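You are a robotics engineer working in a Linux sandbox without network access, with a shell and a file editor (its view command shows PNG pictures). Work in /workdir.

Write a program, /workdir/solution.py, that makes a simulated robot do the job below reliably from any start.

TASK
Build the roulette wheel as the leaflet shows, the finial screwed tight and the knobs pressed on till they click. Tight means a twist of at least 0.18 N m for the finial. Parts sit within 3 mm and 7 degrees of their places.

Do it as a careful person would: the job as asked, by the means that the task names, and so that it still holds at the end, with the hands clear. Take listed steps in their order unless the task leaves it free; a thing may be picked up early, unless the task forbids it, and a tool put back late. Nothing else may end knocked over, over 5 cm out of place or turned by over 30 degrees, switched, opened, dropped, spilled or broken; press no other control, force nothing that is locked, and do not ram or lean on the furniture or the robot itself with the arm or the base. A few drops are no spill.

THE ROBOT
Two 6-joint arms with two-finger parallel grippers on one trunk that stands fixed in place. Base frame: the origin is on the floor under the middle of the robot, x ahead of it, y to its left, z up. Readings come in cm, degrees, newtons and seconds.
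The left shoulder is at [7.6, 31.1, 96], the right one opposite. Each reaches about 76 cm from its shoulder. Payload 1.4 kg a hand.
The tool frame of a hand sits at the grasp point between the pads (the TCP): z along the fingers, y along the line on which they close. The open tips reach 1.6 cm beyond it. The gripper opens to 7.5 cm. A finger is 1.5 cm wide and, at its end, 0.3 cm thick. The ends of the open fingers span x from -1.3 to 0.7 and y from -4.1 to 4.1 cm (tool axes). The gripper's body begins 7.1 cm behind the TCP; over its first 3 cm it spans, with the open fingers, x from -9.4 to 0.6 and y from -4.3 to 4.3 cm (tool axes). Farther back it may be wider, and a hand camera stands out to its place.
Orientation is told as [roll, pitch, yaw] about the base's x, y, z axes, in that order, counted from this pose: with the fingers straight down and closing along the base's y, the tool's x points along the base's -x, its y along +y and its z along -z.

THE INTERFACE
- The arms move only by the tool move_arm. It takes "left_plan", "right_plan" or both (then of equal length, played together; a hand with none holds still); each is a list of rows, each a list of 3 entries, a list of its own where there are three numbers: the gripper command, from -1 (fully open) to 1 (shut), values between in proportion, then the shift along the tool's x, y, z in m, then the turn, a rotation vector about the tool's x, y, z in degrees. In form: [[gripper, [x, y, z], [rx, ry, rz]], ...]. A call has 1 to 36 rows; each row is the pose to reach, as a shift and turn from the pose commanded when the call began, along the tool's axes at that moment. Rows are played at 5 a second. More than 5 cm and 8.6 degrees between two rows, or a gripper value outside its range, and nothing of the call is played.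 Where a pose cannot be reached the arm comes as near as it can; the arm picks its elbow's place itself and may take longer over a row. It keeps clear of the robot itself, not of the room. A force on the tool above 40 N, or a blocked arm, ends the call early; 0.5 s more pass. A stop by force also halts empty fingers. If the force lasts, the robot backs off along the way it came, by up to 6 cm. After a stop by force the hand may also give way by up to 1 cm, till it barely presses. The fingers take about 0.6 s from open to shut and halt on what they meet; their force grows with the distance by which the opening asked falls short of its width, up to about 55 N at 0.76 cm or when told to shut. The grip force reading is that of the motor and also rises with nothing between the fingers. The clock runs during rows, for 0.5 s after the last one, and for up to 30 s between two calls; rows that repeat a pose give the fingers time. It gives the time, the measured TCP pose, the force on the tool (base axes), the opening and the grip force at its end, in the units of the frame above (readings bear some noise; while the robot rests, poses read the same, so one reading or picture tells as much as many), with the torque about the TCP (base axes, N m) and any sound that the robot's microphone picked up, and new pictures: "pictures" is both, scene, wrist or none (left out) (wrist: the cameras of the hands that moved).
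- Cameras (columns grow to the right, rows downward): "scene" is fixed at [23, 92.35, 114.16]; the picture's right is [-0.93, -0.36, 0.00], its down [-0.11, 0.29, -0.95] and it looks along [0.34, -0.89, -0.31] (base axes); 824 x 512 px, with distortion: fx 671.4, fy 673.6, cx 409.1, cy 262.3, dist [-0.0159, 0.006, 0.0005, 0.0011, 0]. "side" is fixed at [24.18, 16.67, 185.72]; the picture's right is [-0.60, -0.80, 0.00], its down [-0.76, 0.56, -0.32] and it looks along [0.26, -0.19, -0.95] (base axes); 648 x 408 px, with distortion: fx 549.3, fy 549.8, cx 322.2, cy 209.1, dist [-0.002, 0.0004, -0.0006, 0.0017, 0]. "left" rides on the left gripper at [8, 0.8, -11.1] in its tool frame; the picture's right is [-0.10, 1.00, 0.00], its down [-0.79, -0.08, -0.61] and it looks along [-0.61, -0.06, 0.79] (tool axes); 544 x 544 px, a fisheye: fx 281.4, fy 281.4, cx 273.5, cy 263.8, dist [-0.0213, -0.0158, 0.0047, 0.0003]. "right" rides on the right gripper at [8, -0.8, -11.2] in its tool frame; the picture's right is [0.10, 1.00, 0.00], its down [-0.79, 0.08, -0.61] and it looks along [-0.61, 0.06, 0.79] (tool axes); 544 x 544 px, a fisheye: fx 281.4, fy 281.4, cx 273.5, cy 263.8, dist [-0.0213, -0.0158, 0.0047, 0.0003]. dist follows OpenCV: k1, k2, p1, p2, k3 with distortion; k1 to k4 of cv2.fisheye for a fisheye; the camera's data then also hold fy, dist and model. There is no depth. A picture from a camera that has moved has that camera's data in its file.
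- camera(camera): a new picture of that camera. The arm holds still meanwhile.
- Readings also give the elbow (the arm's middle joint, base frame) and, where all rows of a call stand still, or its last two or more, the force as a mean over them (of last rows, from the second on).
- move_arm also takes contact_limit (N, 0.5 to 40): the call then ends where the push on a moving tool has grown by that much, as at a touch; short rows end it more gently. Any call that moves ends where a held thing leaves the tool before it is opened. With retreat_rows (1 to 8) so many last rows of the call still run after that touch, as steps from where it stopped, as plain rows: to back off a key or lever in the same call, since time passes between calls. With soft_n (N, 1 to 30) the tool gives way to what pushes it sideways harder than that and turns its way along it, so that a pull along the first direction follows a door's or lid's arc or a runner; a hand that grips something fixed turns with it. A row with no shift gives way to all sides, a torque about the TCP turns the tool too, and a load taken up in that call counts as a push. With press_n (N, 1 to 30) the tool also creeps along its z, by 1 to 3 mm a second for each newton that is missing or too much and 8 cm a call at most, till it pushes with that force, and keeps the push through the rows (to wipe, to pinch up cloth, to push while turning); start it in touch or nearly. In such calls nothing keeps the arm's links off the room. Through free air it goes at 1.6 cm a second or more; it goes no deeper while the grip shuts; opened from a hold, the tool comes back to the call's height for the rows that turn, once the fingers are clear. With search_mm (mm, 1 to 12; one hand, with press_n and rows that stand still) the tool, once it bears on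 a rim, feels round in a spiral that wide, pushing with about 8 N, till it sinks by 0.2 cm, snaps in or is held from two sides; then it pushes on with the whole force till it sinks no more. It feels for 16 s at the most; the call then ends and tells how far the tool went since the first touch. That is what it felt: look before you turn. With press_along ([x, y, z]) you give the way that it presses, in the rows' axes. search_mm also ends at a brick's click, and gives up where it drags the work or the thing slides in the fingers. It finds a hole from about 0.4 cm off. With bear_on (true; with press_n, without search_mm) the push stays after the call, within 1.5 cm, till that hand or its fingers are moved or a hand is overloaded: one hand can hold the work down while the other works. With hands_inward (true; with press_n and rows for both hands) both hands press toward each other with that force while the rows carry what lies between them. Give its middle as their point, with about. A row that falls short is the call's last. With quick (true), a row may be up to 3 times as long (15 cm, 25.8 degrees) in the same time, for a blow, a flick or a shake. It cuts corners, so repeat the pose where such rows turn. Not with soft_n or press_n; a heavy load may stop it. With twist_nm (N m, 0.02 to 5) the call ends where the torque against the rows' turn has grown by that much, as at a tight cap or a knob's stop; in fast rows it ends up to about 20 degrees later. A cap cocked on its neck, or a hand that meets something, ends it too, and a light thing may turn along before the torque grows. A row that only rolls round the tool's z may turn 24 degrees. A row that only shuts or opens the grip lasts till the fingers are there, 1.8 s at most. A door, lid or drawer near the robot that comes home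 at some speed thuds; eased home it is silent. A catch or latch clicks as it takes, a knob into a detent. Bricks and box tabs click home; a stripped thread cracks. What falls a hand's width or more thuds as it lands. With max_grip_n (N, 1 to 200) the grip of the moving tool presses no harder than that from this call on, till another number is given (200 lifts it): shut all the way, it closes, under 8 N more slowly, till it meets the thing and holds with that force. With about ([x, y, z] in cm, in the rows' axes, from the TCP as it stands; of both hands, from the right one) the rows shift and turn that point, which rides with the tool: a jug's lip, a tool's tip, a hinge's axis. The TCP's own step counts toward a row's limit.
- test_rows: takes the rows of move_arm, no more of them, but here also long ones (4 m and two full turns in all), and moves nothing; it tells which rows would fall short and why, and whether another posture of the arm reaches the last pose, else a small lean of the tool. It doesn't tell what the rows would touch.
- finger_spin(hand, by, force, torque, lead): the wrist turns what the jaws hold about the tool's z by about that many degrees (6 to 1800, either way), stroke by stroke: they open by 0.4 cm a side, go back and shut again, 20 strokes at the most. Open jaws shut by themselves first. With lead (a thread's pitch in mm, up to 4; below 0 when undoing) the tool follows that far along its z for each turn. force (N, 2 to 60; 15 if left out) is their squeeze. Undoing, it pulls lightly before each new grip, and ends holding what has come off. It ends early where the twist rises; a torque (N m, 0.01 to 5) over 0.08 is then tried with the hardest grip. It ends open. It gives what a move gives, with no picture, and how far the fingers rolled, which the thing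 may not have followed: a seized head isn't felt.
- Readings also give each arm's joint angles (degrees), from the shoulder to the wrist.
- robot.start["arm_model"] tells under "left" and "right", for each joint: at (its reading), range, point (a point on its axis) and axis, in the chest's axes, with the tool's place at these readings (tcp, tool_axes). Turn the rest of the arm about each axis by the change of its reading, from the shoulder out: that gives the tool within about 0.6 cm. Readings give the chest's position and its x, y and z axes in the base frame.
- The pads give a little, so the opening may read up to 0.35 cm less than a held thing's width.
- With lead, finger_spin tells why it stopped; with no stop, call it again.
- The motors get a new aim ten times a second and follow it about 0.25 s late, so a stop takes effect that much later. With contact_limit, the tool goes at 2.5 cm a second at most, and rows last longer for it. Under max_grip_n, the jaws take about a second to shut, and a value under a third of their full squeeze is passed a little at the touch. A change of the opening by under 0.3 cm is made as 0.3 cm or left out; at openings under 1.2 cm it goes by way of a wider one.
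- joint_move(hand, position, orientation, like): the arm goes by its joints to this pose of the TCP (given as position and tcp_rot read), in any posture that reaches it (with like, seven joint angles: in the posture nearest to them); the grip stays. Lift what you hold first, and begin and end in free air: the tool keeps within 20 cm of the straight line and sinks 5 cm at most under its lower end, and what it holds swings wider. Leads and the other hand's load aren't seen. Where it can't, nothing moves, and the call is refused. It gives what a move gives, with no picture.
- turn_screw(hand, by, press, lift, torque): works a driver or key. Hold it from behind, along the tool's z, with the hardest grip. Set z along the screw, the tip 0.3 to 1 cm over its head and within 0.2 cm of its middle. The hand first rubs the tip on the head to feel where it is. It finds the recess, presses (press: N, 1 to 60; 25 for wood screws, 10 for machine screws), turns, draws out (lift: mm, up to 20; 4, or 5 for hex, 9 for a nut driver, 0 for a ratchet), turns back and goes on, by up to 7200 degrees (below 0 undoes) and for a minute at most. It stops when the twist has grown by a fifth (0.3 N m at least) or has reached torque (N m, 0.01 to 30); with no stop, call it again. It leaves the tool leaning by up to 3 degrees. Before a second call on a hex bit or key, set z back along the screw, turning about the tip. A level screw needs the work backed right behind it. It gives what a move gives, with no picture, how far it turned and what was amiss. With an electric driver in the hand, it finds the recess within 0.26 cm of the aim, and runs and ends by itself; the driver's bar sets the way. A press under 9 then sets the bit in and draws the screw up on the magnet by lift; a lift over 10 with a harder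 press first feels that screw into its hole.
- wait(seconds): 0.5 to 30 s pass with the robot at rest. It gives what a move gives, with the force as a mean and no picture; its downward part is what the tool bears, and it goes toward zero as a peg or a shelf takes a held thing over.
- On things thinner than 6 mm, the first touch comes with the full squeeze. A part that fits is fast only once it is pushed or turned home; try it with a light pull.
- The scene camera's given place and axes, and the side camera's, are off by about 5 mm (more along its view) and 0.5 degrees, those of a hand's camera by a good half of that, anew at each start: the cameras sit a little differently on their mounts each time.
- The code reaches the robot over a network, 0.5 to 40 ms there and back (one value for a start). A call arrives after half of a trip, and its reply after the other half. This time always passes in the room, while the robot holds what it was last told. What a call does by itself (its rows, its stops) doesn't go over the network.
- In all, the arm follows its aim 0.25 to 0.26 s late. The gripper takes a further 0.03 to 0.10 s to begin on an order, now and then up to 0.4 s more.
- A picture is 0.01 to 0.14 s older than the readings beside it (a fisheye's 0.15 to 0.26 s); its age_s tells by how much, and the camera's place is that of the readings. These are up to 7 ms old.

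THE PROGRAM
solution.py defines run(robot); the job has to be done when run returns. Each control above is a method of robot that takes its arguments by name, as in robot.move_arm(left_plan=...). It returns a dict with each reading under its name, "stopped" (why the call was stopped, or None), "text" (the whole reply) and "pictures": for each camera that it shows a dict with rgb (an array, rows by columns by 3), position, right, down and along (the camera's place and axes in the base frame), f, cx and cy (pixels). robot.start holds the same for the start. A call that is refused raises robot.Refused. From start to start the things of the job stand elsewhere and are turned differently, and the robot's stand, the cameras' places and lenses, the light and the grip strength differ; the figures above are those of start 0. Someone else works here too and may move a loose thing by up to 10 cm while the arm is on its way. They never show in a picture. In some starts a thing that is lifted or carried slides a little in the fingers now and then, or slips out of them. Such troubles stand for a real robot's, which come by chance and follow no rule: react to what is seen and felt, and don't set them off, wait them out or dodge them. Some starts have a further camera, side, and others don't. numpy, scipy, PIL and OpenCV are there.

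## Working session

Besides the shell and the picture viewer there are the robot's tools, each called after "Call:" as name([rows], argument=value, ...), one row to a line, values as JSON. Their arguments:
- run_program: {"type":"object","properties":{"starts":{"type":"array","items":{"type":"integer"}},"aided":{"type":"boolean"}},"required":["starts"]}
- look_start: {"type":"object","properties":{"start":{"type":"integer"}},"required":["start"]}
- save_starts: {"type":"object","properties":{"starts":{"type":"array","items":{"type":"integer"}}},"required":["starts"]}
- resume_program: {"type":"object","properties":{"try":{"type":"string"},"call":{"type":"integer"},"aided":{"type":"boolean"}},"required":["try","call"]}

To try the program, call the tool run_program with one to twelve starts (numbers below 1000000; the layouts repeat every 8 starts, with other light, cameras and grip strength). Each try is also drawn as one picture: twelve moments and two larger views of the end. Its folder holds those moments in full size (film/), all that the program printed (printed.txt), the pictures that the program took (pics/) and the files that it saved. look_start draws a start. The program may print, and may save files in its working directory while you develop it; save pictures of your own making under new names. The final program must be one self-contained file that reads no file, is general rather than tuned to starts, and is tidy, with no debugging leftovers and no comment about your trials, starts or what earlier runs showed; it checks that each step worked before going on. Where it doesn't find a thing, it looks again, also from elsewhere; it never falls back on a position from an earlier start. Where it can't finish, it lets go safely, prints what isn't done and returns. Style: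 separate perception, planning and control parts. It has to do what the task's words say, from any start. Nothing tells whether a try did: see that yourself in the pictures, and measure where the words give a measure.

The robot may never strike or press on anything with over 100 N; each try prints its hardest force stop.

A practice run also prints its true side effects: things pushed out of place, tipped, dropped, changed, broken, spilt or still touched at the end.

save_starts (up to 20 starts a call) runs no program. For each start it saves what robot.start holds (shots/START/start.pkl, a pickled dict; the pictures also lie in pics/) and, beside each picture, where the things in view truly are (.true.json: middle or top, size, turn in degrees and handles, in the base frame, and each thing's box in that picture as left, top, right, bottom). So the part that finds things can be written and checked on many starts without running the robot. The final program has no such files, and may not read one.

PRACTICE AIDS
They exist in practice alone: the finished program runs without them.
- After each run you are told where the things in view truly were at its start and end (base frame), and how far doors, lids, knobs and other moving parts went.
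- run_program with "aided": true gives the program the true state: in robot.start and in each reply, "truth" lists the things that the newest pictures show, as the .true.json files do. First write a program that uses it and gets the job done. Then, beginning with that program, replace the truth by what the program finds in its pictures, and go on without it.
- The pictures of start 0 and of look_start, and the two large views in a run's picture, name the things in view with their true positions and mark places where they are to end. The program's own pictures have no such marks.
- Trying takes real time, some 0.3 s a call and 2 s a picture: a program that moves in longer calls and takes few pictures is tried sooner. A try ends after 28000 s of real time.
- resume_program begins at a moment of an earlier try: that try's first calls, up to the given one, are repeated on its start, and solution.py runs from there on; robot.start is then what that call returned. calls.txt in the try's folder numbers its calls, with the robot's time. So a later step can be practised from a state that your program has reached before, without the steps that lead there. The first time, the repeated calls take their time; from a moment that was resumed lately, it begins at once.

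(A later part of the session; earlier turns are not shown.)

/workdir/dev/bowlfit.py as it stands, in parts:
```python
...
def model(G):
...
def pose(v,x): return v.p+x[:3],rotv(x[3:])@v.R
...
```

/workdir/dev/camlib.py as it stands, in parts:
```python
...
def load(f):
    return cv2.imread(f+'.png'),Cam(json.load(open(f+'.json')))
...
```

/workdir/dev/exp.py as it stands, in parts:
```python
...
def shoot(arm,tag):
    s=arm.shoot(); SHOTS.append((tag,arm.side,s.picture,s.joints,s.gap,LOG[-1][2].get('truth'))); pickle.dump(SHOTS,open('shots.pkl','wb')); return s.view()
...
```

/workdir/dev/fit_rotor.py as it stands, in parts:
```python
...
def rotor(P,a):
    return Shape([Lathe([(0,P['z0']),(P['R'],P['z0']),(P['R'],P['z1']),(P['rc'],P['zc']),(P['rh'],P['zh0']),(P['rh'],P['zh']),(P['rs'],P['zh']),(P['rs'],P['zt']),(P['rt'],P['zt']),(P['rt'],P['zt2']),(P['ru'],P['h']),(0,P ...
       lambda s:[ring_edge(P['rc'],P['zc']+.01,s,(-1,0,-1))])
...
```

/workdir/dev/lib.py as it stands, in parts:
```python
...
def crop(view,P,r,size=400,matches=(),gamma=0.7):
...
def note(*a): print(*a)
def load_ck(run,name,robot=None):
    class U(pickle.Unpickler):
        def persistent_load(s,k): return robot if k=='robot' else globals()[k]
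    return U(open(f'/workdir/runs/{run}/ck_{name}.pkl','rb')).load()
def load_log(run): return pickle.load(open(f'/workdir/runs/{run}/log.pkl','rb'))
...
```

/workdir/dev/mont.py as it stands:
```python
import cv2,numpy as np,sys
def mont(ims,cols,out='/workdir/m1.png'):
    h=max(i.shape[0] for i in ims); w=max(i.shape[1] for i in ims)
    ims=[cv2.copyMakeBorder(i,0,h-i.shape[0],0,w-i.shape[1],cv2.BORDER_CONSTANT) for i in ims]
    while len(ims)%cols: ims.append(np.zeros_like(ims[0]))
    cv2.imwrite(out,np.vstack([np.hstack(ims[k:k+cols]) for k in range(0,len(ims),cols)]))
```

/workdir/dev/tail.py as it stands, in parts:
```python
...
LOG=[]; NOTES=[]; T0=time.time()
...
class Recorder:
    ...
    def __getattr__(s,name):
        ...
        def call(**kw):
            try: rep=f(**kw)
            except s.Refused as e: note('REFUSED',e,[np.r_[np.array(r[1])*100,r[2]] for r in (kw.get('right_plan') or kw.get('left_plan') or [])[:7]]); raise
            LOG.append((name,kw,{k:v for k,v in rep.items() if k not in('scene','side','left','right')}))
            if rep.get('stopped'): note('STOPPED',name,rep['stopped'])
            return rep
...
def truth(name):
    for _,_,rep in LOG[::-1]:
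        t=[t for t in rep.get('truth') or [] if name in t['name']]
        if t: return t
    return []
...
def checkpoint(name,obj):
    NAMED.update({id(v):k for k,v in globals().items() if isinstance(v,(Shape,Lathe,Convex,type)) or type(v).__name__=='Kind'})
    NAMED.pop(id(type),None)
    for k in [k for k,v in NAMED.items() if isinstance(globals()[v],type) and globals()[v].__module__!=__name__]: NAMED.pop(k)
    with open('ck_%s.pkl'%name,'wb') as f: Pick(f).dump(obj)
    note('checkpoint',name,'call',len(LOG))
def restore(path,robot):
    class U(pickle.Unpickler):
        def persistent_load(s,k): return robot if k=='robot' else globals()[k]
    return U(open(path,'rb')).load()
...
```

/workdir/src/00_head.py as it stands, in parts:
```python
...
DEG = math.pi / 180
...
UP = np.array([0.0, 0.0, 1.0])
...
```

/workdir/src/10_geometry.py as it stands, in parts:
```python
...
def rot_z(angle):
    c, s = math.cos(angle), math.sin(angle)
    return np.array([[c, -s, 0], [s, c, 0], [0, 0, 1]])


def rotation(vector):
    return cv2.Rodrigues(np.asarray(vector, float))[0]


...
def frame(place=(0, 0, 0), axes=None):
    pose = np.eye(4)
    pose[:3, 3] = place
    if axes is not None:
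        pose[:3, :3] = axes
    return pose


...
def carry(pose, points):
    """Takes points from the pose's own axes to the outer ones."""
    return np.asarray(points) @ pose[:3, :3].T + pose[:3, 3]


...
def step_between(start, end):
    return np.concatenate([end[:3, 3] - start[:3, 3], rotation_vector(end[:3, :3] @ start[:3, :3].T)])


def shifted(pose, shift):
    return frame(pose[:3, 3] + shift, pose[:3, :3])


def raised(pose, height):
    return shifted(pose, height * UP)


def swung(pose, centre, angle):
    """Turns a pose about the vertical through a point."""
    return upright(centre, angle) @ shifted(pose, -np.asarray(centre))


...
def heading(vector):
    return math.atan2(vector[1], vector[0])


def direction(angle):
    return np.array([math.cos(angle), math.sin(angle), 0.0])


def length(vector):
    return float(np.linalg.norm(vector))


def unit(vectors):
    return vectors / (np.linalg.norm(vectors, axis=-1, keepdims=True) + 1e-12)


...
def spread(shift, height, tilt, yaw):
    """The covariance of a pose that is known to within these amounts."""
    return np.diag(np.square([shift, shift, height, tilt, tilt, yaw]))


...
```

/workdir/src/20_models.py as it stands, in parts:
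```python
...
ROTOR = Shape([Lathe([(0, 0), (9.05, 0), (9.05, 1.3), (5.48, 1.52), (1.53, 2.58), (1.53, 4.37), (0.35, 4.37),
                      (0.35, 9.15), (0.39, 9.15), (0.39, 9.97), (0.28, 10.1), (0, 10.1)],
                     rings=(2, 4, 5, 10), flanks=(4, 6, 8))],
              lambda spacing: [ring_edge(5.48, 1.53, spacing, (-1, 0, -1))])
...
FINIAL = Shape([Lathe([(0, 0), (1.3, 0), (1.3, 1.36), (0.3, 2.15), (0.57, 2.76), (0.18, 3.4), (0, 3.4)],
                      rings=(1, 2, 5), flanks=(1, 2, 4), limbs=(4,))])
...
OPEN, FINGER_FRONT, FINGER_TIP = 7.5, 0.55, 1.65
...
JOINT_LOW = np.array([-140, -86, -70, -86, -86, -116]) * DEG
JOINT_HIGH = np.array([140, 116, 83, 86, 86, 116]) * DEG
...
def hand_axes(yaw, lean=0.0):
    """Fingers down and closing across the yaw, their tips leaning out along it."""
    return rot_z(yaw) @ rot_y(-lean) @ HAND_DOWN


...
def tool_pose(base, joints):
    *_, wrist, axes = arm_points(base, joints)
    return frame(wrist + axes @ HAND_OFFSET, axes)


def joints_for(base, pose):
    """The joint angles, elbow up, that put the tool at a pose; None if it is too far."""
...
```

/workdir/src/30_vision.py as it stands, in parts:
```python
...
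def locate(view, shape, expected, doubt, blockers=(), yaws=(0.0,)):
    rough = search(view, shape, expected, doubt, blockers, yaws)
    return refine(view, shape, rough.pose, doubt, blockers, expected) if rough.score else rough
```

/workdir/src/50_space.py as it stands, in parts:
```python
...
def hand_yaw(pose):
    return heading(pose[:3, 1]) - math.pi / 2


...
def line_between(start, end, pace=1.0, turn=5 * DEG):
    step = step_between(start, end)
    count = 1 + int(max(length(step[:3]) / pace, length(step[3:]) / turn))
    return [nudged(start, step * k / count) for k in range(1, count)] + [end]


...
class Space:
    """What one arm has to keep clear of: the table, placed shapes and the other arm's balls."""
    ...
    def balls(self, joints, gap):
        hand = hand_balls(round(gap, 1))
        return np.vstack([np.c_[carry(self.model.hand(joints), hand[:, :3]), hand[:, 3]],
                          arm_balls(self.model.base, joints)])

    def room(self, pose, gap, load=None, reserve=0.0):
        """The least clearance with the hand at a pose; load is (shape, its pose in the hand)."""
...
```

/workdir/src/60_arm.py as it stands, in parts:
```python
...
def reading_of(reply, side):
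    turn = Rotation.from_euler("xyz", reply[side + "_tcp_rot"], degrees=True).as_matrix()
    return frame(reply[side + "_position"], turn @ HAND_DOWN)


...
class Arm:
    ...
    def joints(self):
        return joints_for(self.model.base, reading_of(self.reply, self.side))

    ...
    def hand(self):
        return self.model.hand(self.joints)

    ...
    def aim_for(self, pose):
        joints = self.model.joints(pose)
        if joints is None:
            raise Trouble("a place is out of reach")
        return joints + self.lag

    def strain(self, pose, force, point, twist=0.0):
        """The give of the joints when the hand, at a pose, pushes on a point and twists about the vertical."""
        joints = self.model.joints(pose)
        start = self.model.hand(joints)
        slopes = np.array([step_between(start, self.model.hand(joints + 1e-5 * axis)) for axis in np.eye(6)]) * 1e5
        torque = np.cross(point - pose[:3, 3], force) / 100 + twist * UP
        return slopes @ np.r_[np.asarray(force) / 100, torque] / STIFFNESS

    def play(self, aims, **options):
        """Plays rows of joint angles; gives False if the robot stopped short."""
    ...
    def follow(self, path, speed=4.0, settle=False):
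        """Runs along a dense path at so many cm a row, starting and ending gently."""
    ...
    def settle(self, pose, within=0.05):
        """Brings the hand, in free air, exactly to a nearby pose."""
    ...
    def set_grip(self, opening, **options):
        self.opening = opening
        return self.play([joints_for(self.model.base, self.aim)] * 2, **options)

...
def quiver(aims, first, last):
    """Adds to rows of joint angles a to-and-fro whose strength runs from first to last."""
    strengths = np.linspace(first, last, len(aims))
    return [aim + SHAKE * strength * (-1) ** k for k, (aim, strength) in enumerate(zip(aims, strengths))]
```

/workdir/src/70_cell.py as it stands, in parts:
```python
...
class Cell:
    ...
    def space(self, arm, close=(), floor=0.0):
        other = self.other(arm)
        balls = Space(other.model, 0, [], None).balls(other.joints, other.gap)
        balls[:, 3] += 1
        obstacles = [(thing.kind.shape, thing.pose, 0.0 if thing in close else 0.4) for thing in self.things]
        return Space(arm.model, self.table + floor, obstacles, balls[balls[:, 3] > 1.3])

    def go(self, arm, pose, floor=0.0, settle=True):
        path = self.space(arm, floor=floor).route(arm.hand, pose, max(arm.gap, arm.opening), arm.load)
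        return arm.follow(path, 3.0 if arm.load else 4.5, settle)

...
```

Call:
resume_program(try="026_start18", call=394, aided=true)

```text
start 18: the program ran to its end; ended at 900 s after 20 calls; force stops 0; side effects: none; picture: runs/028_start18/film.png
truly, at the start (base frame, cm): roulette bowl middle [34.1, -30.6, 76.8], turned -91.0 degrees; ball bearing middle [17.6, -7.4, 74.5], turned -86.0 degrees; roulette rotor middle [42.3, -59.8, 79.0], turned -89.0 degrees; turret middle [28.1, -7.8, 75.7], turned -94.0 degrees; handle cross middle [43.6, -6.9, 74.7], turned -18.0 degrees; ball deflector middle [22.8, -51.2, 76.0], turned -100.0 degrees; ball deflector middle [22.0, -55.7, 76.0], turned -100.0 degrees; ball deflector middle [21.2, -60.3, 76.0], turned -100.0 degrees; ball deflector middle [20.4, -64.8, 76.0], turned -100.0 degrees; ball deflector middle [27.7, -52.1, 76.0], turned -100.0 degrees; ball deflector middle [26.9, -56.6, 76.0], turned -100.0 degrees; ball deflector middle [26.1, -61.1, 76.0], turned -100.0 degrees; ball deflector middle [25.3, -65.7, 76.0], turned -100.0 degrees; finial middle [18.2, 0.9, 75.7], turned -86.0 degrees; handle knob middle [26.8, -12.2, 74.9], turned -75.0 degrees; handle knob middle [40.9, 8.2, 74.9], turned -94.0 degrees
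truly, at the end (base frame, cm): roulette bowl middle [34.2, -30.6, 76.8], turned -91.0 degrees; roulette rotor middle [34.1, -30.6, 81.0], turned 88.0 degrees; turret middle [34.1, -30.6, 82.1], turned 2.0 degrees; handle cross middle [34.1, -30.5, 84.5], turned 92.0 degrees; ball deflector middle [22.8, -51.2, 76.0], turned -100.0 degrees; ball deflector middle [22.0, -55.7, 76.0], turned -100.0 degrees; ball deflector middle [21.2, -60.3, 76.0], turned -100.0 degrees; ball deflector middle [20.4, -64.8, 76.0], turned -100.0 degrees; ball deflector middle [27.7, -52.1, 76.0], turned -100.0 degrees; ball deflector middle [26.9, -56.6, 76.0], turned -100.0 degrees; ball deflector middle [26.1, -61.1, 76.0], turned -100.0 degrees; ball deflector middle [25.3, -65.7, 76.0], turned -100.0 degrees; finial middle [34.1, -30.6, 86.7], turned 48.0 degrees; handle knob middle [26.8, -12.2, 74.9], turned -75.0 degrees; handle knob middle [40.9, 8.2, 74.9], turned -94.0 degrees; handle knob middle [22.5, -1.4, 74.9], turned -76.0 degrees
```

```bash
cd /workdir; cat runs/028*/notes.txt | cut -c1-400
```

```text
[1 2s] hold fin y115 z86.7 t0 rot y151 t0 rel 324 T -0.01 L [1.9, -1.8, 2.8] []
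[1 2s] [ 0.08 -0.23 -0.08 -0.51 -0.28  0.01]
[2 4s] STOPPED move_arm stopped in row 7 (left hand): the arm was blocked (hand on something outside); the commanded pose is now the measured one
[2 4s] hold fin y116 z86.7 t0 rot y151 t0 rel 325 T -0.01 L [0.0, -0.1, -0.8] []
[2 4s] [ 0.09 -0.55  0.29 -1.38 -0.47 -0.1 ]
[3 7s] STOPPED move_arm stopped in row 10 (left hand): the arm was blocked (hand on something outside); the commanded pose is now the measured one
[3 7s] hold fin y117 z86.7 t3 rot y151 t3 rel 326 T -0.02 L [-0.5, 0.8, 0.7] []
[3 7s] [ 0.05  0.29 -0.18  0.16 -0.13  0.52]
[4 8s] turn 5 fin y113 z86.7 t3 rot y147 t3 rel 326 T 0.03 L [-0.4, 1.3, 0.6] []
[4 8s]    lag 0.94 [ 0.    0.43 -0.31]
[5 9s] turn 10 fin y107 z86.7 t3 rot y142 t3 rel 325 T 0.02 L [-0.6, 0.2, 0.4] []
[5 9s]    lag 0.73 [ 0.01  0.42 -0.29]
[6 10s] turn 15 fin y103 z86.8 t3 rot y138 t3 rel 325 T 0.05 L [-0.8, 0.8, 0.7] []
[6 10s]    lag 1.08 [ 0.02  0.42 -0.28]
[7 11s] turn 20 fin y98 z86.8 t3 rot y133 t3 rel 325 T 0.04 L [-0.7, 0.9, -0.6] []
[7 11s]    lag 1.07 [ 0.03  0.4  -0.26]
[8 12s] turn 25 fin y93 z86.8 t3 rot y128 t3 rel 325 T 0.07 L [-0.3, 0.4, -0.4] []
[8 12s]    lag 0.97 [ 0.07  0.38 -0.25]
[9 13s] turn 30 fin y88 z86.8 t3 rot y124 t3 rel 324 T 0.10 L [0.0, 0.8, -0.1] []
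[9 13s]    lag 1.14 [ 0.07  0.38 -0.24]
[10 14s] turn 35 fin y83 z86.8 t3 rot y119 t3 rel 324 T 0.09 L [-0.6, 1.1, 0.3] []
[10 14s]    lag 1.11 [ 0.09  0.37 -0.23]
[11 15s] turn 40 fin y78 z86.8 t3 rot y114 t3 rel 324 T 0.08 L [-0.2, 0.7, -0.5] []
[11 15s]    lag 1.02 [ 0.11  0.34 -0.2 ]
[12 16s] turn 45 fin y73 z86.7 t3 rot y109 t3 rel 324 T 0.05 L [-0.1, 0.7, 1.0] []
[12 16s]    lag 0.93 [ 0.09  0.32 -0.14]
[13 17s] turn 50 fin y68 z86.7 t2 rot y104 t2 rel 324 T 0.07 L [-0.2, 0.1, 1.0] []
[13 17s]    lag 0.93 [ 0.09  0.32 -0.13]
[14 18s] turn 55 fin y62 z86.7 t2 rot y99 t2 rel 323 T 0.07 L [-0.4, 0.6, 0.5] []
[14 18s]    lag 0.82 [ 0.1   0.33 -0.13]
[15 19s] turn 60 fin y58 z86.7 t2 rot y95 t2 rel 323 T 0.04 L [-0.1, 0.3, 0.7] []
[15 19s]    lag 0.84 [ 0.1   0.33 -0.13]
[16 20s] turn 65 fin y53 z86.7 t2 rot y91 t2 rel 322 T 0.09 L [-1.0, 0.0, 0.0] []
[16 20s]    lag 0.83 [ 0.11  0.33 -0.13]
[17 21s] turn 70 fin y48 z86.7 t2 rot y87 t2 rel 321 T 0.11 L [0.8, 0.0, 0.4] []
[17 21s]    lag 1.15 [ 0.19  0.35 -0.16]
[18 22s] open fin y48 z86.7 t1 rot y87 t1 rel 321 T 0.05 L [-0.4, 0.6, 1.1] []
[20 23s] free fin y48 z86.7 t0 rot y88 t0 rel 320 T 0.00 L [0.1, 0.3, -2.6] []
[20 23s] time: 900.5
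left_position: [33.19, -20.02, 79.77]
left_tcp_rot: [-4.1, -48.7, -75.6]
left_force: [0.1, 0.3, -2.6]
left_ft_torque: [-0.05, 0.0, 0.0]
left_finger_gap: 0.0
left_grasp_force: 41.5
left_joint angles: [57.3, 48.9, 0.0, 89.1, -4.3, 72.4, -12.5]
left_elbow: [17.79, 11.6, 113.4]
right_positio
[20 23s] ['stopped', 'text', 'time', 'left_position', 'left_tcp_rot', 'left_force', 'left_ft_torque', 'left_finger_gap', 'left_grasp_force', 'left_joint angles', 'left_elbow', 'right_position', 'right_tcp_rot', 'right_force', 'right_ft_torque', 'right_finger_gap', 'right_grasp_force', 'right_joint angles', 'right_elbow', "left joints allow a turn about the tool's z of", 'chest position', 'chest ax
```

```bash
cd /workdir/dev; cat > t6.py <<'E'
exec(open('lib.py').read())
c,H,held,z,a0,P=load_ck('026_start18','k7'); left=c.arms[0]
tip=carry(P,(.55,0,1.65))
for F in(3,4,6,8,9,15):
    q=left.model.joints(P); s=left.strain(P,-F*UP,tip); d=step_between(tool_pose(left.model.base,q),tool_pose(left.model.base,q+s)); print(F,s/DEG,d[:3],length(d[:3]),length(d[3:])/DEG)
st,log=load_log('028_start18')
for n,kw,rep in log[:3]: print(len(kw['left_plan']),rep['time'],rep['text'][:260].replace('\n',' | '))
E
python t6.py; grep -n "blocked" -r ../runs/*/notes.txt | cut -c1-200 | head
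```

```text
3 [-0.    1.26  0.8   2.92  0.45 -0.  ] [-0.89  1.63 -2.43] 3.0596980545534738 4.997615415435366
4 [-0.    1.68  1.06  3.9   0.6  -0.  ] [-1.21  2.2  -3.21] 4.07172458109728 6.663472205427221
6 [-0.    2.51  1.6   5.84  0.9  -0.  ] [-1.86  3.37 -4.71] 6.082703954854249 9.995146386104354
8 [-0.    3.35  2.13  7.79  1.2  -0.  ] [-2.55  4.6  -6.13] 8.07485871022202 13.32674923769251
9 [-0.    3.77  2.39  8.77  1.34 -0.  ] [-2.9   5.23 -6.81] 9.06335817586794 14.992516848234034
15 [-0.    6.29  3.99 14.61  2.24 -0.01] [ -5.15   9.21 -10.48] 14.875387460173876 24.98646983741487
7 874.9 time: 874.9 | left_position: [33.65, -21.31, 77.78] | left_tcp_rot: [-3.4, -52.7, -76.4] | left_force: [1.9, -1.8, 2.8] | left_ft_torque: [-0.12, -0.08, -0.01] | left_finger_gap: 0.0 | left_grasp_force: 41.5 | left_joint angles: [57.4, 53.1, 0.0, 89.4, -12.9, 71.7, -12.0] | l
7 877.3 time: 877.3 | left_position: [33.68, -21.64, 78.14] | left_tcp_rot: [-3.4, -53.6, -76.5] | left_force: [0.0, -0.1, -0.8] | left_ft_torque: [-0.1, -0.01, -0.01] | left_finger_gap: 0.0 | left_grasp_force: 41.4 | left_joint angles: [57.5, 53.0, 0.0, 89.3, -13.7, 71.4, -11.8] | l
10 880.4 time: 880.4 | left_position: [33.6, -20.78, 77.69] | left_tcp_rot: [-3.4, -52.0, -75.9] | left_force: [-0.5, 0.8, 0.7] | left_ft_torque: [-0.13, 0.03, -0.02] | left_finger_gap: 0.0 | left_grasp_force: 41.5 | left_joint angles: [57.3, 52.4, 0.0, 90.6, -12.8, 72.1, -11.9] | lef
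../runs/028_start18/notes.txt:3:[2 4s] STOPPED move_arm stopped in row 7 (left hand): the arm was blocked (hand on something outside); the commanded pose is now the measured one
../runs/028_start18/notes.txt:6:[3 7s] STOPPED move_arm stopped in row 10 (left hand): the arm was blocked (hand on something outside); the commanded pose is now the measured one
```

```bash
cd /workdir/dev; cat > t6.py <<'E'
exec(open('lib.py').read())
c,H,held,z,a0,P=load_ck('026_start18','k7'); left,right=c.arms
st,log=load_log('027_start18'); ctr=c.rotor.pose[:3,3]
for n,kw,rep in log:
    left.reply=right.reply=rep; T={t['name'].split()[-1]:t for t in rep['truth']}; tip=carry(left.hand,(.55,0,1.65))-ctr
    print('tip r%.2f a%.1f z%.2f'%(length(tip[:2]),heading(tip)/DEG,tip[2]),'rot',T['rotor']['yaw'],T['rotor']['tilt'],'rel',(T['finial']['yaw']-T['rotor']['yaw'])%360,'hand %.1f'%(hand_yaw(right.hand)/DEG),'T',rep['right_ft_torque'][2],rep['left_force'],rep['right_force'])
E
python t6.py
```

```text
tip r7.51 a99.5 z0.93 rot 150.0 0 rel 325.0 hand 26.7 T -0.01 [2.0, -1.9, 1.4] [0.6, 1.1, -0.6]
tip r7.67 a99.6 z0.75 rot 151.0 0 rel 325.0 hand 26.7 T 0.01 [-2.4, 3.2, 5.4] [1.5, 2.4, -0.5]
tip r7.76 a99.7 z0.65 rot 151.0 0 rel 325.0 hand 26.7 T 0.01 [-0.8, 1.0, 7.2] [1.7, 1.3, -0.5]
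tip r7.79 a99.8 z0.62 rot 150.0 1 rel 324.0 hand 24.7 T 0.06 [-1.1, 0.5, 6.9] [2.4, 0.8, 0.1]
tip r7.82 a100.0 z0.56 rot 147.0 1 rel 324.0 hand 21.7 T 0.03 [-0.9, 0.8, 7.1] [0.7, 0.6, -0.3]
tip r7.83 a100.1 z0.55 rot 146.0 1 rel 322.0 hand 19.0 T 0.09 [-1.3, 0.7, 7.8] [2.0, 1.2, -0.5]
tip r7.84 a100.1 z0.54 rot 145.0 1 rel 321.0 hand 16.3 T 0.08 [-0.3, 1.5, 7.3] [1.9, 1.7, 0.8]
tip r7.86 a100.1 z0.53 rot 143.0 1 rel 320.0 hand 13.3 T 0.09 [0.3, 0.8, 7.1] [2.0, 1.1, 0.1]
tip r7.87 a100.2 z0.52 rot 142.0 1 rel 318.0 hand 10.5 T 0.11 [-1.5, 0.1, 7.2] [-0.9, 2.2, -0.2]
tip r7.90 a100.1 z0.51 rot 139.0 1 rel 318.0 hand 7.3 T 0.08 [0.3, 1.3, 6.8] [0.0, 1.5, -0.5]
tip r7.91 a100.1 z0.51 rot 136.0 2 rel 318.0 hand 4.5 T 0.11 [-0.6, 0.7, 7.2] [-1.1, 1.8, 0.1]
tip r7.92 a99.9 z0.51 rot 134.0 2 rel 317.0 hand 1.5 T 0.13 [0.8, 0.7, 7.0] [-2.3, 1.6, -0.3]
tip r7.91 a99.4 z0.51 rot 134.0 2 rel 314.0 hand -1.4 T 0.16 [-0.5, 0.5, 7.1] [-2.9, 1.1, 0.1]
tip r7.91 a98.8 z0.52 rot 133.0 1 rel 312.0 hand -4.4 T 0.16 [0.4, 1.4, 6.8] [-2.7, 1.9, -0.2]
tip r7.93 a98.4 z0.51 rot 133.0 2 rel 310.0 hand -7.2 T 0.12 [-0.1, 0.1, 7.0] [-2.2, 1.5, -0.1]
tip r7.96 a97.8 z0.51 rot 132.0 2 rel 308.0 hand -10.3 T 0.19 [0.1, 0.0, 6.9] [-0.9, 0.7, 0.5]
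tip r8.00 a97.5 z0.49 rot 131.0 2 rel 306.0 hand -13.2 T 0.22 [1.1, -0.5, 6.7] [-0.6, 1.8, 0.3]
tip r8.06 a96.2 z0.47 rot 129.0 2 rel 305.0 hand -15.9 T 0.24 [0.8, 0.0, 7.4] [-0.3, 1.9, -0.1]
tip r8.12 a95.1 z0.47 rot 128.0 2 rel 304.0 hand -18.8 T 0.22 [1.4, -1.2, 7.6] [-0.5, 1.7, 0.0]
tip r8.18 a94.3 z0.45 rot 127.0 2 rel 302.0 hand -21.7 T 0.24 [1.6, -0.5, 7.4] [-2.0, 1.2, -0.4]
tip r8.21 a92.9 z0.43 rot 126.0 2 rel 301.0 hand -24.5 T 0.23 [0.9, -0.2, 6.4] [-0.2, 1.1, -0.5]
tip r8.20 a94.8 z0.40 rot 122.0 2 rel 301.0 hand -28.4 T 0.15 [1.1, 0.3, 6.0] [-0.4, 1.6, 1.0]
tip r8.19 a95.2 z0.40 rot 119.0 2 rel 300.0 hand -31.6 T 0.14 [0.9, 0.8, 5.8] [-0.7, 1.0, 0.7]
tip r8.19 a95.4 z0.41 rot 116.0 2 rel 300.0 hand -34.7 T 0.13 [1.0, -0.3, 7.4] [-1.4, 1.7, 0.4]
```

```bash
cd /workdir; ls runs/027_start18 runs/027_start18/film; python -c "
from PIL import Image
im=Image.open('runs/027_start18/film.png'); print(im.size)
w,h=im.size; im.crop((0,int(h*.55),w,h)).save('m1.png')"
```

```text
runs/027_start18:
calls.txt
ck_held.pkl
film
film.png
log.pkl
notes.txt
printed.txt
solution.py

runs/027_start18/film:
00_753s.png
01_753s.png
02_794s.png
03_794s.png
04_794s.png
05_839s.png
06_839s.png
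07_883s.png
08_883s.png
09_883s.png
10_903s.png
11_903s.png
(1280, 1000)
```

View /workdir/m1.png

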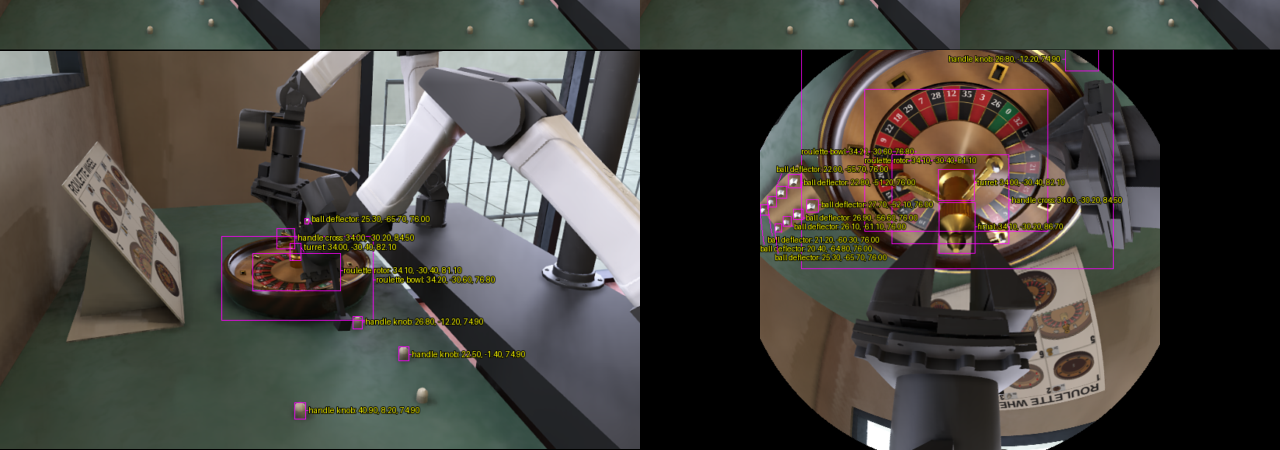

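```bash
cd /workdir; python -c "
from PIL import Image
im=Image.open('runs/027_start18/film/11_903s.png'); print(im.size)
w,h=im.size; im.crop((int(w*.33),int(h*.2),int(w*.72),int(h*.78))).resize((900,830),Image.LANCZOS).save('m1.png')"
```

```text
(640, 400)
```

View /workdir/m1.png

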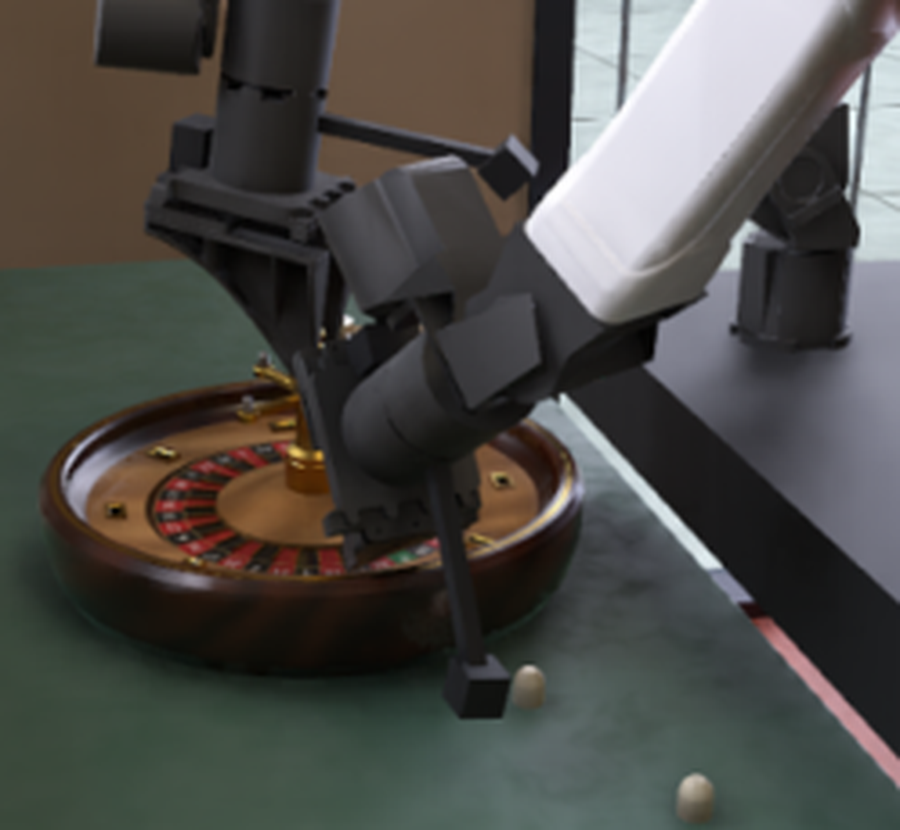

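```bash
cd /workdir/dev; cat >> exp2.py <<'E'
def st2(tag,arm):
    f,r,x=(truth(n)[0] for n in('finial','rotor','cross'))
    note(tag,'fin y%.0f z%.1f t%.0f rot y%.0f t%.0f rel %.0f'%(f['yaw'],f['centre'][2],f['tilt'],r['yaw'],r['tilt'],(f['yaw']-r['yaw'])%360),'T',arm.reply[arm.side+'_ft_torque'][2],'F',arm.force,[(k,arm.reply[k]) for k in arm.reply if 'sound' in k or 'hear' in k])
def lean_on(arm,Q,F,pt,n=3,s=.5,twist=0.):
    q=arm.aim_for(Q)+arm.strain(Q,F,pt,twist); q0=joints_for(arm.model.base,arm.aim); return arm.play(list(np.linspace(q0,q,n+1))[1:]+quiver([q]*4,s,0))
E
cat exp.py exp2.py - <<'E' | ./build.sh
def main(robot):
    c,H,held,z,a0,P=restore('../026_start18/ck_k7.pkl',robot); arm=c.arms[1]; left=c.arms[0]; left.reply=robot.start
    ctr=(H@held)[:3,3]; Q=shifted(P,(0,0,left.hand[2,3]-P[2,3])); tip=carry(Q,(.55,0,1.65)); R=c.rotor.pose[:3,3]
    arm.set_grip(4.5)
    for F in(0,1,2,3,5,7):
        lean_on(left,Q,-F*UP,tip); st2('hold %d'%F,left); t=carry(left.hand,(.55,0,1.65))-R; note('   tip',length(t[:2]),t[2],math.degrees(math.acos(-left.hand[2,2])))
    shoot(arm,'r'); shoot(left,'l'); pickle.dump(robot.camera(camera='scene')['pictures']['scene'],open('scene.pkl','wb'))
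    lean_on(left,Q,0*UP,tip); left.follow(line_between(left.hand,raised(Q,3)),1.5)
    arm.reply=left.reply; arm.set_grip(0); G=raised(swung(H,ctr,a0*DEG),z)
    for F in(8,15,20): lean_on(arm,G,-F*UP,ctr); st2('press',arm); note(step_between(G,arm.hand)*[1,1,1,57,57,57])
    for x in range(10,61,10):
        G=raised(swung(H,ctr,(a0-x)*DEG),z); q=arm.aim_for(G)+arm.strain(G,-20*UP,ctr); arm.play([q]*3); st2('turn %d'%x,arm)
E
```

```text
(no output)
```

Call:
resume_program(try="026_start18", call=394, aided=true)

```text
start 18: the program ran to its end; ended at 904 s after 22 calls; force stops 0; side effects: rw finial is still touched; picture: runs/029_start18/film.png
truly, at the start (base frame, cm): roulette bowl middle [34.1, -30.6, 76.8], turned -91.0 degrees; ball bearing middle [17.6, -7.4, 74.5], turned -86.0 degrees; roulette rotor middle [42.3, -59.8, 79.0], turned -89.0 degrees; turret middle [28.1, -7.8, 75.7], turned -94.0 degrees; handle cross middle [43.6, -6.9, 74.7], turned -18.0 degrees; ball deflector middle [22.8, -51.2, 76.0], turned -100.0 degrees; ball deflector middle [22.0, -55.7, 76.0], turned -100.0 degrees; ball deflector middle [21.2, -60.3, 76.0], turned -100.0 degrees; ball deflector middle [20.4, -64.8, 76.0], turned -100.0 degrees; ball deflector middle [27.7, -52.1, 76.0], turned -100.0 degrees; ball deflector middle [26.9, -56.6, 76.0], turned -100.0 degrees; ball deflector middle [26.1, -61.1, 76.0], turned -100.0 degrees; ball deflector middle [25.3, -65.7, 76.0], turned -100.0 degrees; finial middle [18.2, 0.9, 75.7], turned -86.0 degrees; handle knob middle [26.8, -12.2, 74.9], turned -75.0 degrees; handle knob middle [40.9, 8.2, 74.9], turned -94.0 degrees
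truly, at the end (base frame, cm): roulette bowl middle [34.2, -30.6, 76.8], turned -91.0 degrees; roulette rotor middle [34.2, -30.5, 81.0], turned 111.0 degrees; turret middle [34.1, -30.5, 82.1], turned 25.0 degrees; handle cross middle [34.1, -30.5, 84.5], turned 115.0 degrees; ball deflector middle [22.8, -51.2, 76.0], turned -100.0 degrees; ball deflector middle [22.0, -55.7, 76.0], turned -100.0 degrees; ball deflector middle [21.2, -60.3, 76.0], turned -100.0 degrees; ball deflector middle [20.4, -64.8, 76.0], turned -100.0 degrees; ball deflector middle [27.7, -52.1, 76.0], turned -100.0 degrees; ball deflector middle [26.9, -56.6, 76.0], turned -100.0 degrees; ball deflector middle [26.1, -61.1, 76.0], turned -100.0 degrees; ball deflector middle [25.3, -65.7, 76.0], turned -100.0 degrees; finial middle [34.2, -30.5, 86.7], turned 60.0 degrees; handle knob middle [26.8, -12.2, 74.9], turned -75.0 degrees; handle knob middle [40.9, 8.2, 74.9], turned -94.0 degrees; handle knob middle [22.5, -1.4, 74.9], turned -76.0 degrees
```

```bash
cd /workdir; cat runs/029*/notes.txt | cut -c1-200; cd dev; python -c "
exec(open('lib.py').read())
S=pickle.load(open('../runs/029_start18/shots.pkl','rb'))
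g=lambda im:(255*(im[:,:,::-1]/255.)**.6).astype(np.uint8)
a=cv2.resize(g(S[0][2]['rgb'])[60:380,224:544],(600,600),interpolation=cv2.INTER_CUBIC); b=cv2.resize(g(S[1][2]['rgb'])[::-1,::-1],(600,600))
cv2.imwrite('../m1.png',np.hstack([a,b]))"
```

```text
[2 3s] hold 0 fin y115 z86.7 t0 rot y150 t0 rel 325 T 0.10 F [ 0.1 -0.6 -1.3] []
[2 3s]    tip 7.42 0.98 55.74
[3 4s] hold 1 fin y115 z86.7 t0 rot y150 t0 rel 325 T -0.01 F [ 0.4 -0.6  0.7] []
[3 4s]    tip 7.61 0.89 55.46
[4 5s] hold 2 fin y115 z86.8 t3 rot y150 t3 rel 325 T 0.02 F [ 0.7 -1.6  0.5] []
[4 5s]    tip 7.95 0.55 54.37
[5 7s] hold 3 fin y115 z86.8 t4 rot y150 t4 rel 325 T -0.01 F [-0.2 -0.1  1.6] []
[5 7s]    tip 8.06 0.41 54.08
[6 8s] hold 5 fin y115 z86.8 t5 rot y150 t5 rel 325 T 0.04 F [-1.7  2.7  5.4] []
[6 8s]    tip 8.23 0.26 53.89
[7 9s] hold 7 fin y115 z86.8 t5 rot y150 t5 rel 325 T -0.03 F [0.3 1.2 5.2] []
[7 9s]    tip 8.27 0.19 53.51
[14 16s] press fin y115 z86.7 t0 rot y150 t0 rel 325 T -0.02 F [ 2.3 -0.2  7.3] []
[14 16s] [ 0.03  0.04 -0.09  0.4   0.27 -0.28]
[15 17s] press fin y115 z86.7 t0 rot y150 t0 rel 325 T 0.00 F [ 1.9  0.3 13.2] []
[15 17s] [ 0.01  0.04 -0.14  0.4   0.27 -0.28]
[16 19s] press fin y115 z86.7 t0 rot y150 t0 rel 325 T -0.01 F [-0.7 -1.9 17.7] []
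[16 19s] [-0.02  0.05 -0.17  0.45  0.18 -0.28]
[17 20s] turn 10 fin y107 z86.7 t0 rot y150 t0 rel 317 T 0.09 F [ 0.41 -0.06 16.66] []
[18 20s] turn 20 fin y97 z86.7 t0 rot y147 t0 rel 310 T 0.13 F [-0.91 -0.09 16.81] []
[19 21s] turn 30 fin y88 z86.7 t0 rot y138 t0 rel 310 T 0.15 F [-1.18 -0.45 16.87] []
[20 22s] turn 40 fin y79 z86.7 t0 rot y130 t0 rel 309 T 0.15 F [-1.3  -0.37 17.12] []
[21 23s] turn 50 fin y69 z86.7 t0 rot y121 t0 rel 308 T 0.13 F [ 0.32 -0.02 17.54] []
[22 24s] turn 60 fin y60 z86.7 t0 rot y111 t0 rel 309 T 0.15 F [ 0.27  0.15 16.82] []
```

View /workdir/m1.png

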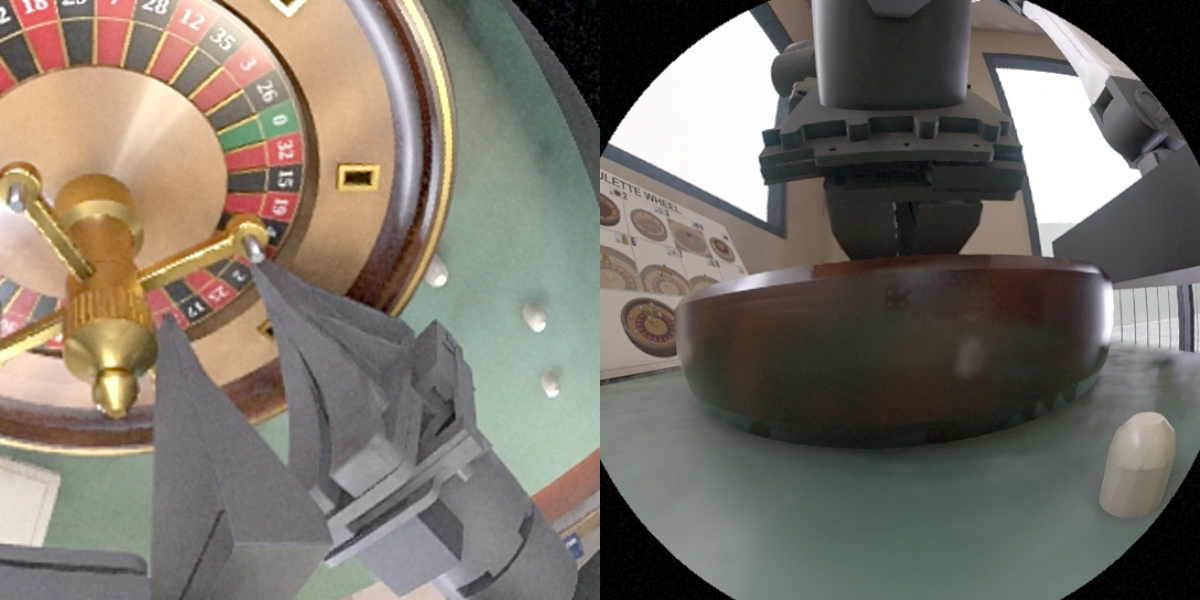

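```bash
cd /workdir/dev; cat exp.py exp2.py - <<'E' | ./build.sh
def main(robot):
    c,H,held,z,a0,P=restore('../026_start18/ck_k7.pkl',robot); arm=c.arms[1]; left=c.arms[0]; left.reply=robot.start
    ctr=(H@held)[:3,3]; Q=shifted(P,(0,0,left.hand[2,3]-P[2,3])); tip=carry(Q,(.55,0,1.65)); R=c.rotor.pose[:3,3]
    arm.set_grip(5.5)
    for F in(2,4,6): lean_on(left,Q,-F*UP,tip)
    st2('hold',left); arm.reply=left.reply
    G=raised(swung(H,ctr,a0*DEG),z); F0=G@held; v=shoot(arm,'r')
    out=unit((tip-R)*(1,1,0)); T=frame(R+1.6*out,rotation(5*DEG*np.cross(UP,out)))@frame(-R-1.6*out)
    m=locate(v,FINIAL,T@F0,spread(.3,.2,1*DEG,1*DEG)); note(m.score,step_between(T@F0,m.pose)*[1,1,1,57,57,57],step_between(F0,m.pose)*[1,1,1,57,57,57])
    T=frame(m.pose[:3,3]-(T@F0)[:3,3])@T
    arm.settle(T@G); arm.set_grip(0); st2('grip',arm)
    for x in range(5,71,5):
        G=T@raised(swung(H,ctr,(a0-x)*DEG),z); arm.play([arm.aim_for(G)]*3); st2('turn %d'%x,arm); left.reply=arm.reply; t=carry(left.hand,(.55,0,1.65))-R; NOTES[-1]+=''; note('   lag %.1f tip a%.1f'%(step_between(G,arm.hand)[5]*57,heading(t)/DEG),truth('cross')[0]['yaw'])
    arm.set_grip(5.5); lean_on(left,Q,0*UP,tip); left.follow(line_between(left.hand,raised(Q,3)),1.5); st2('free',left)
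    checkpoint('tight',(c,H,held,z,a0,P))
E
```

```text
(no output)
```

Call:
resume_program(try="026_start18", call=394, aided=true)

```text
start 18: the program ran to its end; ended at 908 s after 25 calls; force stops 0; side effects: none; picture: runs/030_start18/film.png
truly, at the start (base frame, cm): roulette bowl middle [34.1, -30.6, 76.8], turned -91.0 degrees; ball bearing middle [17.6, -7.4, 74.5], turned -86.0 degrees; roulette rotor middle [42.3, -59.8, 79.0], turned -89.0 degrees; turret middle [28.1, -7.8, 75.7], turned -94.0 degrees; handle cross middle [43.6, -6.9, 74.7], turned -18.0 degrees; ball deflector middle [22.8, -51.2, 76.0], turned -100.0 degrees; ball deflector middle [22.0, -55.7, 76.0], turned -100.0 degrees; ball deflector middle [21.2, -60.3, 76.0], turned -100.0 degrees; ball deflector middle [20.4, -64.8, 76.0], turned -100.0 degrees; ball deflector middle [27.7, -52.1, 76.0], turned -100.0 degrees; ball deflector middle [26.9, -56.6, 76.0], turned -100.0 degrees; ball deflector middle [26.1, -61.1, 76.0], turned -100.0 degrees; ball deflector middle [25.3, -65.7, 76.0], turned -100.0 degrees; finial middle [18.2, 0.9, 75.7], turned -86.0 degrees; handle knob middle [26.8, -12.2, 74.9], turned -75.0 degrees; handle knob middle [40.9, 8.2, 74.9], turned -94.0 degrees
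truly, at the end (base frame, cm): roulette bowl middle [34.1, -30.6, 76.8], turned -91.0 degrees; roulette rotor middle [34.2, -30.6, 81.0], turned 114.0 degrees; turret middle [34.1, -30.6, 82.1], turned 27.0 degrees; handle cross middle [34.1, -30.6, 84.5], turned 116.0 degrees; ball deflector middle [22.8, -51.2, 76.0], turned -100.0 degrees; ball deflector middle [22.0, -55.7, 76.0], turned -100.0 degrees; ball deflector middle [21.2, -60.3, 76.0], turned -100.0 degrees; ball deflector middle [20.4, -64.8, 76.0], turned -100.0 degrees; ball deflector middle [27.7, -52.1, 76.0], turned -100.0 degrees; ball deflector middle [26.9, -56.6, 76.0], turned -100.0 degrees; ball deflector middle [26.1, -61.1, 76.0], turned -100.0 degrees; ball deflector middle [25.3, -65.7, 76.0], turned -100.0 degrees; finial middle [34.2, -30.6, 86.7], turned 53.0 degrees; handle knob middle [26.8, -12.2, 74.9], turned -75.0 degrees; handle knob middle [40.9, 8.2, 74.9], turned -94.0 degrees; handle knob middle [22.5, -1.4, 74.9], turned -76.0 degrees
```

```bash
cd /workdir; cat runs/030*/notes.txt | cut -d']' -f2- | cut -c1-150 | paste -sd'\n' | awk '/lag/{print prev $0; prev=""; next} {if(prev!="")print prev; prev=$0} END{print prev}'
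```

```text
 hold fin y115 z86.8 t5 rot y150 t5 rel 325 T 0.01 F [ 0.8 -1.6  3.9] []
 0.87 [ 0.09 -0.03 -0.04  0.34 -0.41  0.04] [-0.05  0.75  0.07 -4.57 -1.25  0.02]
 grip fin y114 z86.8 t5 rot y149 t5 rel 325 T 0.00 F [-1.09 -0.44  0.04] []
 turn 5 fin y111 z86.8 t5 rot y149 t5 rel 322 T 0.11 F [ 0.96 -1.44 -0.24] []    lag 1.2 tip a100.2 153.00
 turn 10 fin y106 z86.8 t5 rot y149 t5 rel 317 T 0.11 F [ 1.16 -1.03 -0.09] []    lag 1.3 tip a100.3 153.00
 turn 15 fin y101 z86.8 t5 rot y148 t5 rel 313 T 0.10 F [ 0.09 -0.92  0.1 ] []    lag 1.3 tip a100.3 152.00
 turn 20 fin y96 z86.8 t5 rot y147 t5 rel 309 T 0.14 F [-1.79 -1.69  0.03] []    lag 1.6 tip a100.3 151.00
 turn 25 fin y91 z86.8 t5 rot y146 t5 rel 305 T 0.15 F [-3.44 -1.29  0.6 ] []    lag 1.6 tip a100.3 150.00
 turn 30 fin y87 z86.8 t5 rot y145 t5 rel 302 T 0.20 F [-1.34 -0.57  0.12] []    lag 2.1 tip a100.3 149.00
 turn 35 fin y84 z86.8 t5 rot y143 t5 rel 301 T 0.20 F [-0.05 -0.88  0.28] []    lag 1.8 tip a100.2 147.00
 turn 40 fin y80 z86.8 t5 rot y140 t5 rel 300 T 0.16 F [ 0.11 -0.87  0.03] []    lag 1.9 tip a100.1 143.00
 turn 45 fin y75 z86.8 t4 rot y135 t4 rel 300 T 0.21 F [ 0.31 -0.69 -0.3 ] []    lag 1.6 tip a99.9 138.00
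 turn 50 fin y71 z86.8 t4 rot y132 t4 rel 299 T 0.25 F [-2.27 -1.31 -0.02] []    lag 1.8 tip a97.9 135.00
 turn 55 fin y67 z86.8 t4 rot y128 t4 rel 299 T 0.27 F [ 1.17 -0.75  0.26] []    lag 2.0 tip a94.7 131.00
 turn 60 fin y62 z86.8 t4 rot y123 t4 rel 299 T 0.16 F [0.22 0.22 0.17] []    lag 1.8 tip a95.5 126.00
 turn 65 fin y57 z86.8 t4 rot y118 t4 rel 299 T 0.17 F [-0.76  0.26  0.01] []    lag 1.4 tip a95.7 121.00
 turn 70 fin y52 z86.8 t4 rot y113 t4 rel 299 T 0.16 F [-0.26 -0.31 -0.02] []    lag 1.7 tip a96.0 116.00
 free fin y53 z86.7 t0 rot y114 t0 rel 299 T -0.05 F [ 2.3 -2.5 -2.1] []
 checkpoint tight call 25
```

```bash
cd /workdir/dev; cat >> exp2.py <<'E'
TIPC=np.array([(x,y,FINGER_TIP) for x in(-.58,.55) for y in(-.33,.33)])
def xholder2(c,arm,helper,H,ctr,span,r=8.0,show=6):
    me=Space(arm.model,0,[],None); sp=c.space(helper); sp.obstacles=[(s,p,-.3 if s is ROTOR else m) for s,p,m in sp.obstacles]; sp.other_arm=np.array([[0,0,0,0.]])
    sweeps={}
    for a in range(-120,121,15):
        P=swung(H,ctr,a*DEG); j=arm.model.joints(P)
        if j is not None and (j>JOINT_LOW+.07).all() and (j<JOINT_HIGH-.07).all(): sweeps[a]=me.balls(j,7.5)
    b0=heading(helper.model.base-c.rotor.pose[:3,3]); out=[]
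    for dphi in range(-30,31,30):
      for roll in range(-90,91,45):
        for lean in range(10,46,5):
            p=c.rotor.pose[:3,3]+r*direction(b0+dphi*DEG)+1.35*UP; ax=hand_axes(heading(p-helper.model.base),lean*DEG)@rot_z(roll*DEG); low=TIPC[np.argsort((TIPC@ax.T)[:,2])[:2]].mean(0); P=frame(p-ax@low,ax)
            if sp.room(raised(P,.6),0.,reserve=4*DEG)<.5 or sp.room(raised(P,3),0.,reserve=3*DEG)<.5: continue
            q=helper.model.joints(P); s=helper.strain(P,-UP,p); d=step_between(tool_pose(helper.model.base,q),tool_pose(helper.model.base,q+s))
            B=sp.balls(q,7.5)
            cl={a:(np.linalg.norm(B[:,None,:3]-S[:,:3],axis=2)-B[:,3:]-S[:,3]).min() for a,S in sweeps.items()}
            best=max([(min(cl[a-k] for k in range(0,span+1,15)),a) for a in cl if all(a-k in cl for k in range(0,span+1,15))])
            out.append((best[0],best[1],dphi,roll,lean,length(d[:3]),np.abs(s).max()/DEG,P,p))
    out=[o for o in out if o[0]>1]; out.sort(key=lambda o:o[5])
    for o in out[:show]: note('holder',np.array(o[:7]))
    return out
E
cat > t6.py <<'E'
exec(open('lib.py').read()); LOG=[]; exec(open('exp2.py').read())
c,H,held,z,a0,P=load_ck('030_start18','tight'); left,arm=c.arms; ctr=(H@held)[:3,3]
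print([t.kind.name for t in c.things], hand_yaw(H)/DEG,a0)
t=time.time(); o=xholder2(c,arm,left,raised(H,z),ctr,60,show=14); print(time.time()-t,len(o))
E
python t6.py
```

```text
['bowl', 'deflector', 'deflector', 'deflector', 'deflector', 'deflector', 'deflector', 'deflector', 'deflector', 'knob', 'knob', 'tray', 'knob', 'turret', 'rotor', 'cross'] -2.971907959562459 30
holder [  1.17  15.     0.   -90.    30.     0.87   0.68]
holder [ 1.01 60.    0.   90.   30.    0.87  0.69]
holder [  1.8   15.     0.   -90.    35.     0.93   0.79]
holder [ 1.58 60.    0.   90.   35.    0.93  0.79]
holder [  2.41  30.     0.   -90.    40.     0.99   0.89]
holder [ 2.22 60.    0.   90.   40.    0.99  0.89]
holder [  1.02  45.   -30.    90.    40.     1.01   0.89]
holder [ 2.93 75.    0.   90.   45.    1.04  0.99]
0.4708535671234131 8
```

```bash
cd /workdir/dev; cat exp.py exp2.py - <<'E' | ./build.sh
def main(robot):
    c,H,held,z,a0,P=restore('../030_start18/ck_tight.pkl',robot); left,arm=c.arms; left.reply=arm.reply=robot.start
    ctr=(H@held)[:3,3]; R=c.rotor.pose[:3,3]; o=xholder2(c,arm,left,raised(H,z),ctr,60,show=0)[2]; a0,Q,tip=o[1],o[7],o[8]
    arm.settle(raised(arm.hand,4.5)); arm.follow(line_between(arm.hand,raised(swung(H,ctr,a0*DEG),z+4.5)))
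    c.go(left,raised(Q,2)); left.settle(raised(Q,.3)); arm.reply=left.reply; checkpoint('hover',(c,H,held,z,a0,Q,tip))
    def show(tag): st2(tag,left); t=step_between(Q,left.hand); note('   tip',t*[1,1,1,57,57,57],length(left.aim[:3,3]-reading_of(left.reply,'left')[:3,3]))
    for F in(2,4,6,8,9,10,11,12,13):
        ok=lean_on(left,Q,-F*UP,tip,s=.4); show('hold %d'%F)
        if not ok: break
    q=left.model.joints(Q); d=step_between(tool_pose(left.model.base,q),tool_pose(left.model.base,q+left.strain(Q,-UP,tip)))[:3]
    for F in (12,16):
        left.reply=robot.move_arm(left_plan=[[1,[0,0,0],[0,0,0]]]*20,press_n=F,press_along=list(map(float,unit(d)@left.aim[:3,:3])),bear_on=True); show('press %d'%F); note(left.reply['text'][:200].replace('\n',' | '))
        left.reply=robot.wait(seconds=2); show('wait')
E
```

```text
(no output)
```

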